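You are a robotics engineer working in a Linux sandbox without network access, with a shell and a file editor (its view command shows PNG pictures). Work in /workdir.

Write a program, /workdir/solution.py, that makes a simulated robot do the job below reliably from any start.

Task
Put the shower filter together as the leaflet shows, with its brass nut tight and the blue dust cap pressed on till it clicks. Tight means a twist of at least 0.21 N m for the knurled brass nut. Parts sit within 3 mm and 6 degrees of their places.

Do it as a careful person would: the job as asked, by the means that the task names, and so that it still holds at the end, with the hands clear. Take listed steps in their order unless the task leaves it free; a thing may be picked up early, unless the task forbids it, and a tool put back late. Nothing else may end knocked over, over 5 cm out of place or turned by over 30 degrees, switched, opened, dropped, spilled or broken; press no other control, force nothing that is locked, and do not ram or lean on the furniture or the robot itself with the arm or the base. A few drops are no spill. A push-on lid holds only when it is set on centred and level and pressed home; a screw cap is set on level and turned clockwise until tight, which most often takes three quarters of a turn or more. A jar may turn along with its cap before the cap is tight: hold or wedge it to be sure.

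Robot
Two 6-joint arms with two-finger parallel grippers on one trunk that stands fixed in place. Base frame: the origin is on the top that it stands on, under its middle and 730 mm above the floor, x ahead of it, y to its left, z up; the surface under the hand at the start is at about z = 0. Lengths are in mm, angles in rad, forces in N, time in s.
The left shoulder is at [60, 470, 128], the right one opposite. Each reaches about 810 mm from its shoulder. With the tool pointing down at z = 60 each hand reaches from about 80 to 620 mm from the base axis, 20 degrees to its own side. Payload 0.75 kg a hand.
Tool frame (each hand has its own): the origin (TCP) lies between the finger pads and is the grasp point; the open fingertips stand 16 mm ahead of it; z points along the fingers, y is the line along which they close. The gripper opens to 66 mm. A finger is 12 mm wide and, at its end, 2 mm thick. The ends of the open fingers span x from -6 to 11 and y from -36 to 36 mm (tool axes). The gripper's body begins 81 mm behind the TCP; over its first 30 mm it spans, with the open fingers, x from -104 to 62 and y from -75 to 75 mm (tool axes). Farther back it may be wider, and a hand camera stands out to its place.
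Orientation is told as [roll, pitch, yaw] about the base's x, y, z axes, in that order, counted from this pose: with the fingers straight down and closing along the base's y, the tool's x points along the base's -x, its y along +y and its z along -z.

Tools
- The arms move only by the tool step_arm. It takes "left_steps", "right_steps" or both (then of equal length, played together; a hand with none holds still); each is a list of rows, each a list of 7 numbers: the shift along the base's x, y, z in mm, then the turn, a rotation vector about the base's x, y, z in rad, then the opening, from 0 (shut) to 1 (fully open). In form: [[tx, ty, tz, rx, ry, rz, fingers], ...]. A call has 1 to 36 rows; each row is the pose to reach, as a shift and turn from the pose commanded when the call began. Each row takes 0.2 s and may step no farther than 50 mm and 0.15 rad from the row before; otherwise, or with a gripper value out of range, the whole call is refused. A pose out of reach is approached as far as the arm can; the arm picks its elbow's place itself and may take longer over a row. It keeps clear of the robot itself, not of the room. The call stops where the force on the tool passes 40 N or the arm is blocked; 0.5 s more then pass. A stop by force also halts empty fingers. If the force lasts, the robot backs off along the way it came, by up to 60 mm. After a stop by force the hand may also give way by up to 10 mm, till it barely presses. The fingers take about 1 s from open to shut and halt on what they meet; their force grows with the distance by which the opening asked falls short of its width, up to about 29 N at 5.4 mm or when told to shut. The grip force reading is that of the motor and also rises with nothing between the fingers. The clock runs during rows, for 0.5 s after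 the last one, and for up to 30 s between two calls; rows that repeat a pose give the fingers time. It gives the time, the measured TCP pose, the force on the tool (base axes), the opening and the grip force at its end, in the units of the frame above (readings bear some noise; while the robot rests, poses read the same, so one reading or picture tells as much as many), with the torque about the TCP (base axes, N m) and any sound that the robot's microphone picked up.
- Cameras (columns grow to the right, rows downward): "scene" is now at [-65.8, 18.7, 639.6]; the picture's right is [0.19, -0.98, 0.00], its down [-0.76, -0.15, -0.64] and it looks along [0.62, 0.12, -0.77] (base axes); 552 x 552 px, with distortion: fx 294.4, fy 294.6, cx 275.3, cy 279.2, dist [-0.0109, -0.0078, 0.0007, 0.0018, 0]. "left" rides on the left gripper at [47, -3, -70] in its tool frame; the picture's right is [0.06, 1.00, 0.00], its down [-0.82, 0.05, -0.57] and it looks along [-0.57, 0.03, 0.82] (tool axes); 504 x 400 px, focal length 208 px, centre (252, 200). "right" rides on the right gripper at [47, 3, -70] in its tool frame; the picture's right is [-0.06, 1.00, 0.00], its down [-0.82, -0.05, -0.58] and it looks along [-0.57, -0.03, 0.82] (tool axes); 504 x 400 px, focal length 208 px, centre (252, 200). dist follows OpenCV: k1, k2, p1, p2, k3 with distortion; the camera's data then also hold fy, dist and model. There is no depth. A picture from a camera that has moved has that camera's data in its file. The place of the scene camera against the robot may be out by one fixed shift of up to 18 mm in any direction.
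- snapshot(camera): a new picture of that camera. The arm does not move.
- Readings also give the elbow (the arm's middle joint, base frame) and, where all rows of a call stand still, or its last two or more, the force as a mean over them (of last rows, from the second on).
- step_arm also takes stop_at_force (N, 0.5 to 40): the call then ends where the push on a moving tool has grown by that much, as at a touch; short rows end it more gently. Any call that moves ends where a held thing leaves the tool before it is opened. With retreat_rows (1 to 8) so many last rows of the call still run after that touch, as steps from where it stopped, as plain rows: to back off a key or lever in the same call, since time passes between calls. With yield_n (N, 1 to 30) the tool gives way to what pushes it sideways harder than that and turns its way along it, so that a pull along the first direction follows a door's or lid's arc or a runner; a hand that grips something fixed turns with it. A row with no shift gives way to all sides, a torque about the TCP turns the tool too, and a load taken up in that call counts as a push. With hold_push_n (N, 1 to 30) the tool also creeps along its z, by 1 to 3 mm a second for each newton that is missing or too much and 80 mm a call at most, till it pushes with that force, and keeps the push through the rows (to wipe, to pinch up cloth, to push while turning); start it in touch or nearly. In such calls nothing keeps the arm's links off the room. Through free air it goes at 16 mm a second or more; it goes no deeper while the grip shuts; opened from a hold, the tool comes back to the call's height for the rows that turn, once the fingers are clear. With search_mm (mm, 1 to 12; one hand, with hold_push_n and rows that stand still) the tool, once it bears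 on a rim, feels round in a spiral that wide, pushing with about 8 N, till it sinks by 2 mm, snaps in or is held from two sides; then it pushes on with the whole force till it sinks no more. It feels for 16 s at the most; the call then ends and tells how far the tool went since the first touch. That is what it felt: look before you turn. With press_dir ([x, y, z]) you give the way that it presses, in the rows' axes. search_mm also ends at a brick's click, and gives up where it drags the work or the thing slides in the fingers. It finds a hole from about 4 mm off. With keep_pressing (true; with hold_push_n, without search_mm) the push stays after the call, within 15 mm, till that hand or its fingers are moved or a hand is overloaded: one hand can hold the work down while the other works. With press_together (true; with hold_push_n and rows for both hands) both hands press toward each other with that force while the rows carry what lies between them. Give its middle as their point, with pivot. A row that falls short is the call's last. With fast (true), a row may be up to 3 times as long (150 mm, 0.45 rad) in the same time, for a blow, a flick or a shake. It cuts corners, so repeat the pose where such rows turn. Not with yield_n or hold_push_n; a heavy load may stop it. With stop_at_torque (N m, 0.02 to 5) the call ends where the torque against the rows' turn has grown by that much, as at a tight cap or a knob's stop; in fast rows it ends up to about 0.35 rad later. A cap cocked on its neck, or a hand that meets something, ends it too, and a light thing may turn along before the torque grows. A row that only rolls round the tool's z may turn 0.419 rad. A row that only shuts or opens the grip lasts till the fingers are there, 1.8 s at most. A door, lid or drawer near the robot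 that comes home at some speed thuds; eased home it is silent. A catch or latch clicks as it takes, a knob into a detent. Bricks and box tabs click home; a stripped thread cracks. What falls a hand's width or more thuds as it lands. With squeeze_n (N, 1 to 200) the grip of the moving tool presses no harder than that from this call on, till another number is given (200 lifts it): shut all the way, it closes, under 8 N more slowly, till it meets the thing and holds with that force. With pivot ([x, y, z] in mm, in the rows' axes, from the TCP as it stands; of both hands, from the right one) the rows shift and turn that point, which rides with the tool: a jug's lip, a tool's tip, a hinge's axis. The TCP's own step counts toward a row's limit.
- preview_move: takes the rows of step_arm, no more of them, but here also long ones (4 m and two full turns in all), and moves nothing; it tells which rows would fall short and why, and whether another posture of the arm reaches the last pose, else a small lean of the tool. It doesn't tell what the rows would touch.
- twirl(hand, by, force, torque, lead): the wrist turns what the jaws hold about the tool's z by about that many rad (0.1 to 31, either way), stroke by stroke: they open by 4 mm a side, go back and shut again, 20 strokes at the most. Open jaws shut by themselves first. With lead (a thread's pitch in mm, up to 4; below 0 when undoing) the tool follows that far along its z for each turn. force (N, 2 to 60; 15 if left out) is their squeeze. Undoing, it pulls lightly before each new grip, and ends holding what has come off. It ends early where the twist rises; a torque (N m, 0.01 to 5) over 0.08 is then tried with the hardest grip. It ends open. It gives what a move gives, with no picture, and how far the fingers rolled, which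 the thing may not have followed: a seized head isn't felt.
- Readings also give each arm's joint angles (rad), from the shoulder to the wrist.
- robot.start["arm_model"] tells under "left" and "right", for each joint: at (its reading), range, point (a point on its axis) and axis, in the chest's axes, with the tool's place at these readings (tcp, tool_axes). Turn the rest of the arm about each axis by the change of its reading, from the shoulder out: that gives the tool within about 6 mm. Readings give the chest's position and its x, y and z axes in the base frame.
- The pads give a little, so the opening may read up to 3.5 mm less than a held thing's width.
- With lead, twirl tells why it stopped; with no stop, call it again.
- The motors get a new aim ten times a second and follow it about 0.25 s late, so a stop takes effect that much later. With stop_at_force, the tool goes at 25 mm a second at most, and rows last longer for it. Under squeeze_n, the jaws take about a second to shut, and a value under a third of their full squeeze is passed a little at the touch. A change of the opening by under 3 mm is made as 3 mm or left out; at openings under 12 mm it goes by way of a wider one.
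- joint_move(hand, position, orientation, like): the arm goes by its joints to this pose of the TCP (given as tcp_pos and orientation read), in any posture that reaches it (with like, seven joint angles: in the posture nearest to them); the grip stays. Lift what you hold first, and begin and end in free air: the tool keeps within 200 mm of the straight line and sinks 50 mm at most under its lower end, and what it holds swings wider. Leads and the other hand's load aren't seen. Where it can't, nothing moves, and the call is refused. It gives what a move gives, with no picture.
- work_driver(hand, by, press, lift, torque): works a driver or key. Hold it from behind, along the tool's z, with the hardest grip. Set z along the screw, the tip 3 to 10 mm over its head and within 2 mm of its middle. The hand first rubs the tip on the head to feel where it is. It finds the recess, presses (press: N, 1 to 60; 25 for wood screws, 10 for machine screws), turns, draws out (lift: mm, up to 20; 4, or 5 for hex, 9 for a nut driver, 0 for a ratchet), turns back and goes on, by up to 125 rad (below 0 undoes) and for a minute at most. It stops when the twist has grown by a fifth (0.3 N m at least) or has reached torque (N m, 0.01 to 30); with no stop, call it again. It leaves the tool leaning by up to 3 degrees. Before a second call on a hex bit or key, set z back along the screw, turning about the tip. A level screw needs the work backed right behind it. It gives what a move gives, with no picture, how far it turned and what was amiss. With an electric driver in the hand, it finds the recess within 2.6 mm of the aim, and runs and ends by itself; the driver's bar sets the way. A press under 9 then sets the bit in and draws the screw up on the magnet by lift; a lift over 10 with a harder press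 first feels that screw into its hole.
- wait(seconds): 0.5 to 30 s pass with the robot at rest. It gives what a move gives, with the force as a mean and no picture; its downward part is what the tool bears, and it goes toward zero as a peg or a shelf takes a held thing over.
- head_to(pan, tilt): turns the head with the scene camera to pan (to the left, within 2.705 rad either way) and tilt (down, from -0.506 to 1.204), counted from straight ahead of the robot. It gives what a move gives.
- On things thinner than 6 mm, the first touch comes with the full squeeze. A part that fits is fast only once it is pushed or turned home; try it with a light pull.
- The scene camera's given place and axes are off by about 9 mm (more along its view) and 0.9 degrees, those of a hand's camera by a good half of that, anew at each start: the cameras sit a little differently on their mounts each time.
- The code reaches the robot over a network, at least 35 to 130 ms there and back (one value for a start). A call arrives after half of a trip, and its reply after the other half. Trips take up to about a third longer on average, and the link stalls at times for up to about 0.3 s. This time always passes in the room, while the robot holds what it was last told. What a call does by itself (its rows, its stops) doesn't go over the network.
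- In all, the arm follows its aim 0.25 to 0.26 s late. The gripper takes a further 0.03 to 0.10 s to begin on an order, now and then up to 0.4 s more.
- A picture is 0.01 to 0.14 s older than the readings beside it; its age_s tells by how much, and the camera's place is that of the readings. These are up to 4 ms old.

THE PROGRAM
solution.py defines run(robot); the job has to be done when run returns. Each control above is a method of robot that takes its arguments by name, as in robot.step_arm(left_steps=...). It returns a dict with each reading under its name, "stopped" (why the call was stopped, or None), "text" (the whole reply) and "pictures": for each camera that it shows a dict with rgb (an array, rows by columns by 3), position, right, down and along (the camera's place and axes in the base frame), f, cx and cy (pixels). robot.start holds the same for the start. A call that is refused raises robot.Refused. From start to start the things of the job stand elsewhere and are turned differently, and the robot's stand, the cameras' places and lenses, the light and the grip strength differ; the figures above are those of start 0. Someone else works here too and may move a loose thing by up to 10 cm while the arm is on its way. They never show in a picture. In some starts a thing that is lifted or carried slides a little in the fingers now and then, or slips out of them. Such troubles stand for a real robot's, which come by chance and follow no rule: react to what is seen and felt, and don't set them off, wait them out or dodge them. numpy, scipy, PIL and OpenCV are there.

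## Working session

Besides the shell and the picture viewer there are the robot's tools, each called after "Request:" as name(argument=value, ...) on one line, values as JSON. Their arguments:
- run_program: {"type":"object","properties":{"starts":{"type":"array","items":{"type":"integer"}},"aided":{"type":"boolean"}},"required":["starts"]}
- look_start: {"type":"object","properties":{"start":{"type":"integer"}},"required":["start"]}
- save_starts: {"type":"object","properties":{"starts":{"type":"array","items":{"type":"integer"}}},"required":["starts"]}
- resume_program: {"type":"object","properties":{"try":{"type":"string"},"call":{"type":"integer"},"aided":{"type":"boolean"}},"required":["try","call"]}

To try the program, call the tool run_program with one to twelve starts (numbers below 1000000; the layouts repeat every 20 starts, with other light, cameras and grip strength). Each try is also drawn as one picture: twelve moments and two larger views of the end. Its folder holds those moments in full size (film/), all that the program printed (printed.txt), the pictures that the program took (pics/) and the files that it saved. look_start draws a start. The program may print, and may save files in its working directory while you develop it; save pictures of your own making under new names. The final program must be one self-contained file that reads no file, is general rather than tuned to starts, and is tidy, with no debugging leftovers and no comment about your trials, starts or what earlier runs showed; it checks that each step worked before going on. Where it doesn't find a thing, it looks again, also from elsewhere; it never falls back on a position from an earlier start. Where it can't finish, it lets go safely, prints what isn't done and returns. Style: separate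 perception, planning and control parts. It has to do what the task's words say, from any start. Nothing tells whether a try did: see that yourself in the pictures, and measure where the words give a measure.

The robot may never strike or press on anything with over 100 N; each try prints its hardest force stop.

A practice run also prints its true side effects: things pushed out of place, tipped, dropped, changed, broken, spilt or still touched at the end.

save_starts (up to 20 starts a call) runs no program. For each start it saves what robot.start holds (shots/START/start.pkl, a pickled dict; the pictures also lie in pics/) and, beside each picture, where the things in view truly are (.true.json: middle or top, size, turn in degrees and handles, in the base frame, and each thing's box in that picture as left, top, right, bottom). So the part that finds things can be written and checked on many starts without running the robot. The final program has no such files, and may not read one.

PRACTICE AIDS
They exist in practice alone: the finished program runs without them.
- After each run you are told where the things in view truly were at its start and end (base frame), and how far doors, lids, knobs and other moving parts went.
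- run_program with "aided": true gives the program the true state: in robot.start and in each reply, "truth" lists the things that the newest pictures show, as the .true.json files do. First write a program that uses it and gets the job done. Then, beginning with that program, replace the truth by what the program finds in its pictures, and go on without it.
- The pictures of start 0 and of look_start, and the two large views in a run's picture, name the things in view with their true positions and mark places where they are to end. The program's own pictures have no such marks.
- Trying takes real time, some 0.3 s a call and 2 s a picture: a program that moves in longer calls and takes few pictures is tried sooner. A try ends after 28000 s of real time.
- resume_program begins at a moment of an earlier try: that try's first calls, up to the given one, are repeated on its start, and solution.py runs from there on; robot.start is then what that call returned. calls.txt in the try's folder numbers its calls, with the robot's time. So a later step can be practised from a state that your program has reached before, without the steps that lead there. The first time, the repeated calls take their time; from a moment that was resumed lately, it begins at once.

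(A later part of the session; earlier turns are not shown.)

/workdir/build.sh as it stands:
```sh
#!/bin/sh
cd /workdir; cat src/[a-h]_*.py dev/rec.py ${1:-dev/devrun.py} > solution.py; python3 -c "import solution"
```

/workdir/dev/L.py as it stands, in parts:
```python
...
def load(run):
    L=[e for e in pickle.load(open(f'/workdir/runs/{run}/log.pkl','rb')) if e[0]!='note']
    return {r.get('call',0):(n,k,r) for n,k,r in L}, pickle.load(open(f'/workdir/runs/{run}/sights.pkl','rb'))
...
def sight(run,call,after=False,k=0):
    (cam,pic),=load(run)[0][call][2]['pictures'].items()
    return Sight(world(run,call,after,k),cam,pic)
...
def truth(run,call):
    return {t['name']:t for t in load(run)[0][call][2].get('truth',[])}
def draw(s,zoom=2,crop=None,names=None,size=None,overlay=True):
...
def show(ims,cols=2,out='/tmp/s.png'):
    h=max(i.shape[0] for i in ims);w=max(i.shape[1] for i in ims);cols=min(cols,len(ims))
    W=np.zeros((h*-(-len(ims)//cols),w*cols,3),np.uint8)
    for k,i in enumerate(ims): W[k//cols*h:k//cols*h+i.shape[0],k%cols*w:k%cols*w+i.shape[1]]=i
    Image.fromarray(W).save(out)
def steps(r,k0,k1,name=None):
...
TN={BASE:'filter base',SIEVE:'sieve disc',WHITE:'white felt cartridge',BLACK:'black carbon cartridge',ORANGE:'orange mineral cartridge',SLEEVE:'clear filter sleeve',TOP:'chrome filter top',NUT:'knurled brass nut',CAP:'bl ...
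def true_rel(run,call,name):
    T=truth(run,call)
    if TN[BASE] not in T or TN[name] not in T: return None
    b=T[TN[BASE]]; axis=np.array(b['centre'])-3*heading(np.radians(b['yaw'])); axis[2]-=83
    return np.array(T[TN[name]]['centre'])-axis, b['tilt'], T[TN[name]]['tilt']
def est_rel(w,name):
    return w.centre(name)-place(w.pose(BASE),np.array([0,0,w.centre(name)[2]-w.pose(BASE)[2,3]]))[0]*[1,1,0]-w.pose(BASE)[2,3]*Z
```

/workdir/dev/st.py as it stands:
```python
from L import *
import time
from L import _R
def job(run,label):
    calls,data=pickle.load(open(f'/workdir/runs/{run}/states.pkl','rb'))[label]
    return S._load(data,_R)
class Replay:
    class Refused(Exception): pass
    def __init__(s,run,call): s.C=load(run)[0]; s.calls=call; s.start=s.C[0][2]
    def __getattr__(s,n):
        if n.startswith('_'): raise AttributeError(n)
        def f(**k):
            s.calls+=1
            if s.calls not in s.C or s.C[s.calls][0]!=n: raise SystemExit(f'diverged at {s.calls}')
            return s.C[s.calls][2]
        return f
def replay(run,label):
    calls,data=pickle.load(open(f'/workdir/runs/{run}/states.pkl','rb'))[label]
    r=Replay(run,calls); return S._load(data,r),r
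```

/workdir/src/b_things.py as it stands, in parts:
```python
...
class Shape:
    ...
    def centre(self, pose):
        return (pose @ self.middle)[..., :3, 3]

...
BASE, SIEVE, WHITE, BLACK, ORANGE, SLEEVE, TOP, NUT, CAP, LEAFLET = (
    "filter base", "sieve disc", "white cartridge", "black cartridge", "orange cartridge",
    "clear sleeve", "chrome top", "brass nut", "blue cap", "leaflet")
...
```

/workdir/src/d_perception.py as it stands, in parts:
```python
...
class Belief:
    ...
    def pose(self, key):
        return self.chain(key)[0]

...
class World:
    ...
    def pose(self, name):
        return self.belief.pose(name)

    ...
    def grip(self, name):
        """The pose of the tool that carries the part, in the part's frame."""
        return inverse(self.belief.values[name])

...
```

```bash
cd /workdir && ./build.sh && cd dev && cut -c1-160 ../runs/026_start39/trace.txt | head -70; tail -28 ../runs/026_start39/trace.txt | head -12 | cut -c1-200; python3 - <<'EOF'
from L import *
steps('026_start39',239,282,NUT)
steps('026_start39',500,510)
EOF
```

```text
[238] > mount brass nut
[238] > thread brass nut right
[242]    slack brass nut
[243] > enter brass nut 166.0
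[243] > align brass nut 166.0
[249]    slack brass nut
[250]    slack brass nut
[258]    slack brass nut
[259]    slack brass nut
[259] TROUBLE the brass nut has slid in the fingers
[260] > mount brass nut
[260] > thread brass nut right
[265]    slack brass nut
[266] > enter brass nut 166.0
[266] > align brass nut 166.0
[266] TROUBLE the brass nut has slid in the fingers
[267] > mount brass nut
[267] > thread brass nut right
[272] > enter brass nut 166.0
[272] > align brass nut 166.0
[280]    slack brass nut
[281]    slack brass nut
[281] TROUBLE the brass nut has slid in the fingers
[282] > mount brass nut
[282] > thread brass nut right
[286]    slack brass nut
[287] > enter brass nut 166.0
[287] > align brass nut 166.0
[287] TROUBLE the brass nut has slid in the fingers
[288] > mount brass nut
[288] > thread brass nut right
[293]    slack brass nut
[294] > enter brass nut 166.0
[294] > align brass nut 166.0
[302]    slack brass nut
[303]    slack brass nut
[303] TROUBLE the brass nut has slid in the fingers
[304] > mount brass nut
[304] > thread brass nut right
[309]    slack brass nut
[310] > enter brass nut 166.0
[310] > align brass nut 166.0
[310] TROUBLE the brass nut has slid in the fingers
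[311] > mount brass nut
[311] > thread brass nut right
[316]    slack brass nut
[316] > enter brass nut 166.0
[316] > align brass nut 166.0
[322]    slack brass nut
[341]    align 2 [0. 0.] [ 0.1  0.4  3.2  0.6  6.8 -2. ]
[343]    slack filter base
[344]    enter [  0.7  -0.7 154.9]
[344] > release_height brass nut right
[344]    release_height 0
[347] > seated brass nut
[348]    seated brass nut True [ 0.  -0.   0.9]
[348] > tighten
[348] > hold_base right
[357]    press 18 [-0.5, 5.4, 20.4] 
[359] > grip_nut left 0.7
[366]    grip_nut 0.7 10.2 28.3 33.0 0.07
[369] > grip_nut left 0.7
[374]    grip_nut 0.7 9.2 28.8 33.4 -0.03
[377] > grip_nut left 0.7
[382]    grip_nut 0.7 7.8 29.0 32.8 0.10
[385] > grip_nut left 0.7
[394]    grip_nut 0.7 6.7 27.6 32.4 0.07
[397] > grip_nut left 0.7
[406]    grip_nut 0.7 5.4 29.0 33.2 0.03
[409] > grip_nut left 0.7
<run_path>.Blocked: the right arm has no clear way

During handling of the above exception, another exception occurred:

Traceback (most recent call last):
  File "solution.py", line 2202, in _go
    try: body()
         ~~~~^^
  File "solution.py", line 2218, in body
    job.run(); job.persist(job.stand_clear)
    ~~~~~~~^^
  File "solution.py", line 1832, in run
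239 r 36 [304.0, 51.5, 216.4] [ 1251   576   838  -351  1401 -2323] [ -6 -18  -7] 
240 r 10 [281.5, 107.2, 206.5] [ 1316   682   717  -368  1300 -2569] [-2 -6 -3] 
241 l 26 [289.3, 212.3, 176.4] [  506  -239  2164   744  1006 -1377] [-1  2 -4] 
242 look l [ -0.4   0.1 190.6] [  0.5   0.2 192.1] True B
243 look r [  0.5   0.2 192.1] [ -0.6  -0.  192.1] True -
244 r 7 [ -0.8  -2.1 169.3] [ 1328   677   810  -421  1234 -2545] [ 0 -1 -3] 
245 r 4 [ -0.1  -1.1 170.9] [ 1328   675   806  -417  1234 -2546] [ 3 14  3] 
246 r 4 [ -1.7  -0.9 170. ] [ 1328   675   805  -414  1241 -2557] [ -2 -10  -7] 
247 r 4 [ -1.4  -1.  171. ] [ 1328   675   803  -415  1241 -2555] [ -2 -14  -6] 
248 r 4 [ -0.4  -0.3 172.2] [ 1328   675   801  -412  1237 -2550] [ -3 -12  -7] 
249 look l [ -0.4  -0.3 172.2] [  0.7  -1.2 170.4] True B
250 look r [  0.7  -1.2 170.4] [ -1.3  -0.1 174.1] True -
251 r 4 [ -0.4  -0.  175. ] [ 1328   675   799  -414  1234 -2527] [2 7 2] 
252 r 4 [ -0.3  -0.  175.1] [ 1328   675   801  -414  1232 -2517] [2 6 1] 
253 r 4 [ -0.2   0.  175.3] [ 1328   675   799  -414  1232 -2517] [ 0 -3 -4] 
254 r 4 [ -0.2   0.1 175.5] [ 1328   675   799  -414  1232 -2517] [0 1 0] 
255 r 4 [  0.2   0.  175.7] [ 1328   675   799  -414  1232 -2517] [ 0  2 -1] 
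256 r 4 [ -1.2  -0.1 175.4] [ 1328   675   799  -414  1237 -2512] [-1 -7 -4] 
257 r 4 [  1.2   0.3 177.6] [ 1328   675   798  -414  1229 -2512] [2 8 2] 
258 look l [  1.2   0.3 177.6] [  0.4   0.9 174.1] True B
259 look r [  0.4   0.9 174.1] [  0.4   0.8 177.6] True -
260 r 4 [ -0.4   0.4 186.9] [ 1328   675   764  -412  1257 -2520] [ -3 -16  -8] 
261 l 26 [  0.2   0.9 188.2] [ -66 -428 1916   -2 1641  -72] [3 0 4] 
262 r 36 [-13.9  29.8 214. ] [1269  508  963  -73 1115 -122] [ 5 20  5] 
263 r 34 [  0.4  -0.3 176.9] [1131  480 1204  284  780 2567] [ 5 12  3] 
264 l 19 [ -0.1  -0.6 176.3] [ 930 -489 2361  152  592 -178] [-1  4 -4] 
265 look l [ -0.1  -0.6 176.3] [  3.6  -0.  175.4] True B
266 look r [  3.6  -0.  175.4] [  2.5  -1.2 175.2] True -
267 r 4 [  1.8  -3.2 181.1] [1131  476 1189  267  801 2588] [ 2  5 -2] 
268 l 19 [  1.2  -3.1 181.8] [ -65 -415 1918   -2 1646  -68] [3 0 0] 
269 r 9 [ -1.1  -1.2 184.4] [1096  681  752  304 1276 2405] [5 8 3] 
270 l 19 [ -1.2  -1.2 184. ] [ 930 -492 2358  155  595 -178] [0 1 0] 
271 look l [ -1.2  -1.2 184. ] [ -1.1  -1.2 184. ] True B
272 look r [ -1.1  -1.2 184. ] [ -1.   -1.5 184. ] True -
273 r 4 [ -0.4  -0.8 172.5] [1096  698  756  305 1276 2386] [-4 -7 -6] 
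274 r 4 [ -0.6  -0.9 172.7] [1096  696  756  305 1278 2377] [0 2 0] 
275 r 4 [ -0.8  -1.  173.6] [1096  696  752  305 1281 2372] [ -4 -10  -5] 
276 r 4 [ -0.6  -1.1 174. ] [1096  696  750  305 1281 2372] [-4 -8 -4] 
277 r 4 [ -0.5  -0.6 174.5] [1096  696  750  307 1281 2372] [-1 -1 -1] 
278 r 4 [ -0.4  -0.6 174.7] [1096  696  750  309 1279 2372] [0 1 0] 
279 r 4 [ -0.4  -0.6 174.8] [1096  696  750  309 1279 2372] [0 0 0] 
280 look l [ -0.4  -0.6 174.8] [ -1.8  -1.1 173. ] True B
281 look r [ -1.8  -1.1 173. ] [ -1.9  -1.5 177.7] True -
500 l 4 [291.2, 110.7, 163.7] [ 983  232 1484   35 1408 -654] [-4  3  0] 
501 l 4 [291.1, 110.7, 163.7] [ 983  232 1484   37 1408 -707] [ 1 -3  2] 
502 l 2 [291.6, 110.9, 163.8] [ 983  232 1484   35 1410 -738] [-2  3 -2] 
503 l 6 [292.6, 110.3, 196.9] [ 979  230 1372   37 1529 -733] [ 0 -2 -1] 
504 r 6 [237.8, 92.6, 29.3] [ 1496   707  1463 -1220   806  1806] [ 1  8 -1] 
505 l 24 [287.5, 486.9, 248.6] [ -66 -433 1929   -9 1642  -66] [ 2 -1  2] 
506 r 6 [238.1, 87.3, 56.8] [ 1496   648  1464 -1154   841  1712] [-1 -7 -1] 
507 r 4 [237.9, 87.5, 59.0] [ 1496   646  1459 -1145   845  1695] [0 6 0] 
508 r 4 [238.3, 87.1, 59.3] [ 1496   644  1457 -1141   846  1686] [-1  6 -2] 
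509 r 4 [238.5, 87.3, 61.4] [ 1496   641  1457 -1140   848  1682] [ 1  7 -1] 
```

View /workdir/runs/026_start39/film.png

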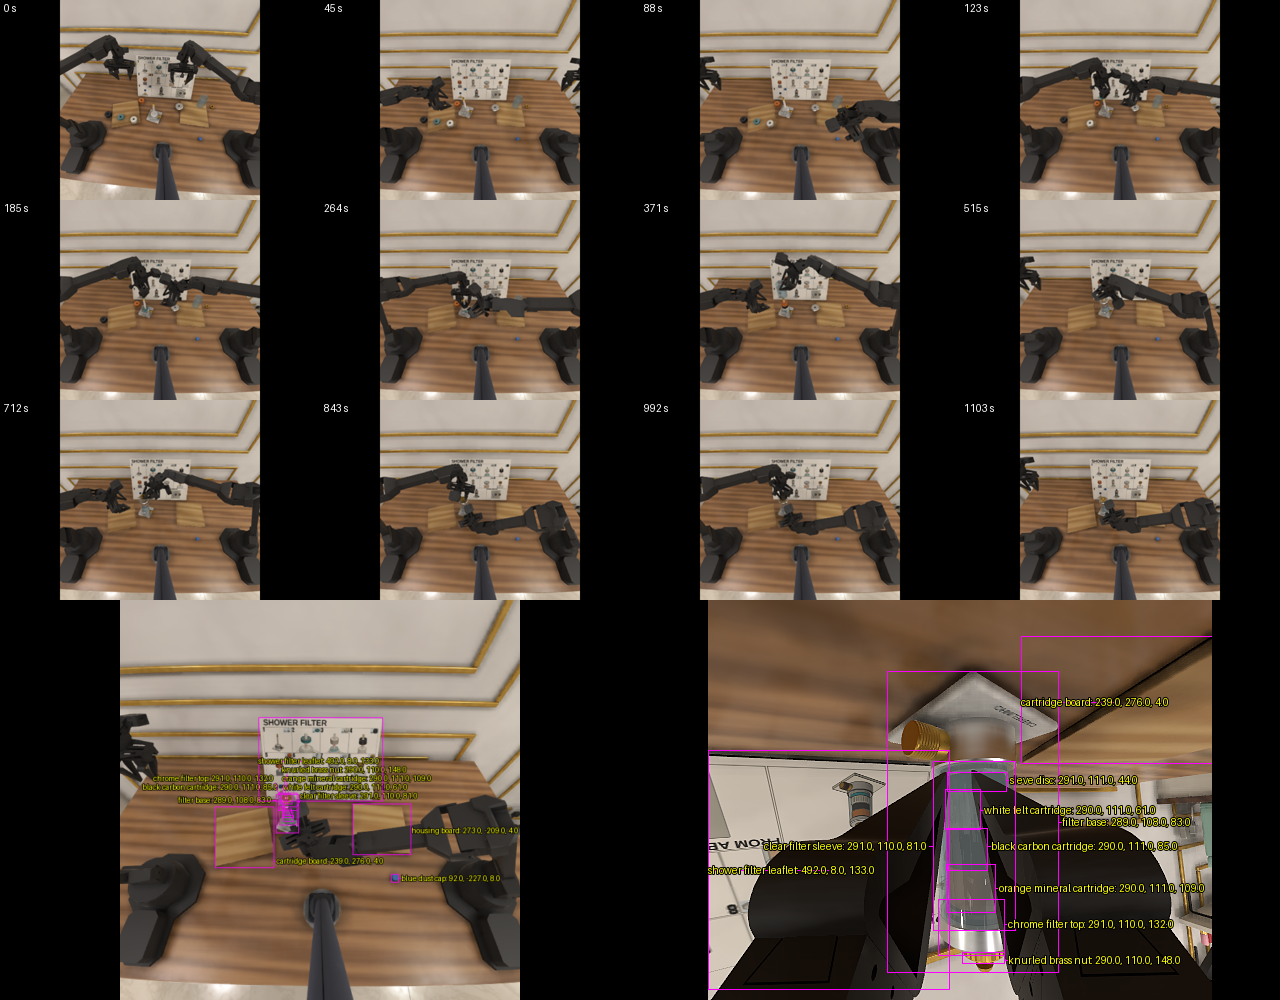

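```bash
cd /workdir/dev && cat > t3.py <<'EOF'
from st import *
run='026_start39';ims=[]
for k in (242,243,249,250,258,259,265,266):
    s=sight(run,k,True,0);w=s.world;im=draw(s,6 if s.camera=='left' else 3,crop=(w.centre(NUT),32 if s.camera=='left' else 64),names=[NUT]);ims.append(im)
    T=truth(run,k).get(TN[NUT]);print(k,s.camera,'lean',np.degrees(np.arccos(-w.grip(NUT)[2,2])).round(1),w.grip(NUT)[:3,3],'tilt est',np.degrees(np.arccos(w.pose(NUT)[2,2])).round(1),'true',T['tilt'],true_rel(run,k,NUT)[0],est_rel(w,NUT))
show(ims,4)
st=pickle.load(open(f'/workdir/runs/{run}/states.pkl','rb'));print(list(st))
EOF
OMP_NUM_THREADS=1 python3 t3.py
```

```text
242 left lean 31.5 [ 9.53 -0.01 16.11] tilt est 2.2 true 2 [ -0.98  -0.84 198.  ] [  0.16   0.38 198.08]
243 right lean 31.5 [ 8.78 -0.22 16.06] tilt est 2.2 true 2 [ -0.98  -0.84 198.  ] [  0.04  -0.75 198.08]
249 left lean 22.9 [ 7.44 -0.11 19.19] tilt est 9.2 true 3 [  0.02  -0.84 178.  ] [  0.64  -0.2  176.3 ]
250 right lean 37.1 [ 9.12 -0.16 13.42] tilt est 5.2 true 3 [  0.02  -0.84 178.  ] [  0.04  -0.83 179.97]
258 left lean 26.1 [ 5.01 -0.22 18.27] tilt est 6.8 true 2 [  0.02   1.16 181.  ] [ -1.17   0.15 179.95]
259 right lean 42.4 [ 9.43  0.3  12.53] tilt est 9.6 true 2 [  0.02   1.16 181.  ] [  0.07   1.38 183.47]
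265 left lean 31.6 [10.37  0.34 15.66] tilt est 11.0 true 10 [  1.02   0.16 180.  ] [  0.9    2.35 181.26]
266 right lean 31.6 [ 8.61 -0.06 15.53] tilt est 11.0 true 10 [  1.02   0.16 180.  ] [  1.66   0.88 181.02]
['mount_nut_238', 'thread_nut_right_238', 'mount_nut_260', 'thread_nut_right_260', 'mount_nut_267', 'thread_nut_right_267', 'mount_nut_282', 'thread_nut_right_282', 'mount_nut_288', 'thread_nut_right_288', 'mount_nut_304', 'thread_nut_right_304', 'mount_nut_311', 'thread_nut_right_311', 'tighten__348']
```

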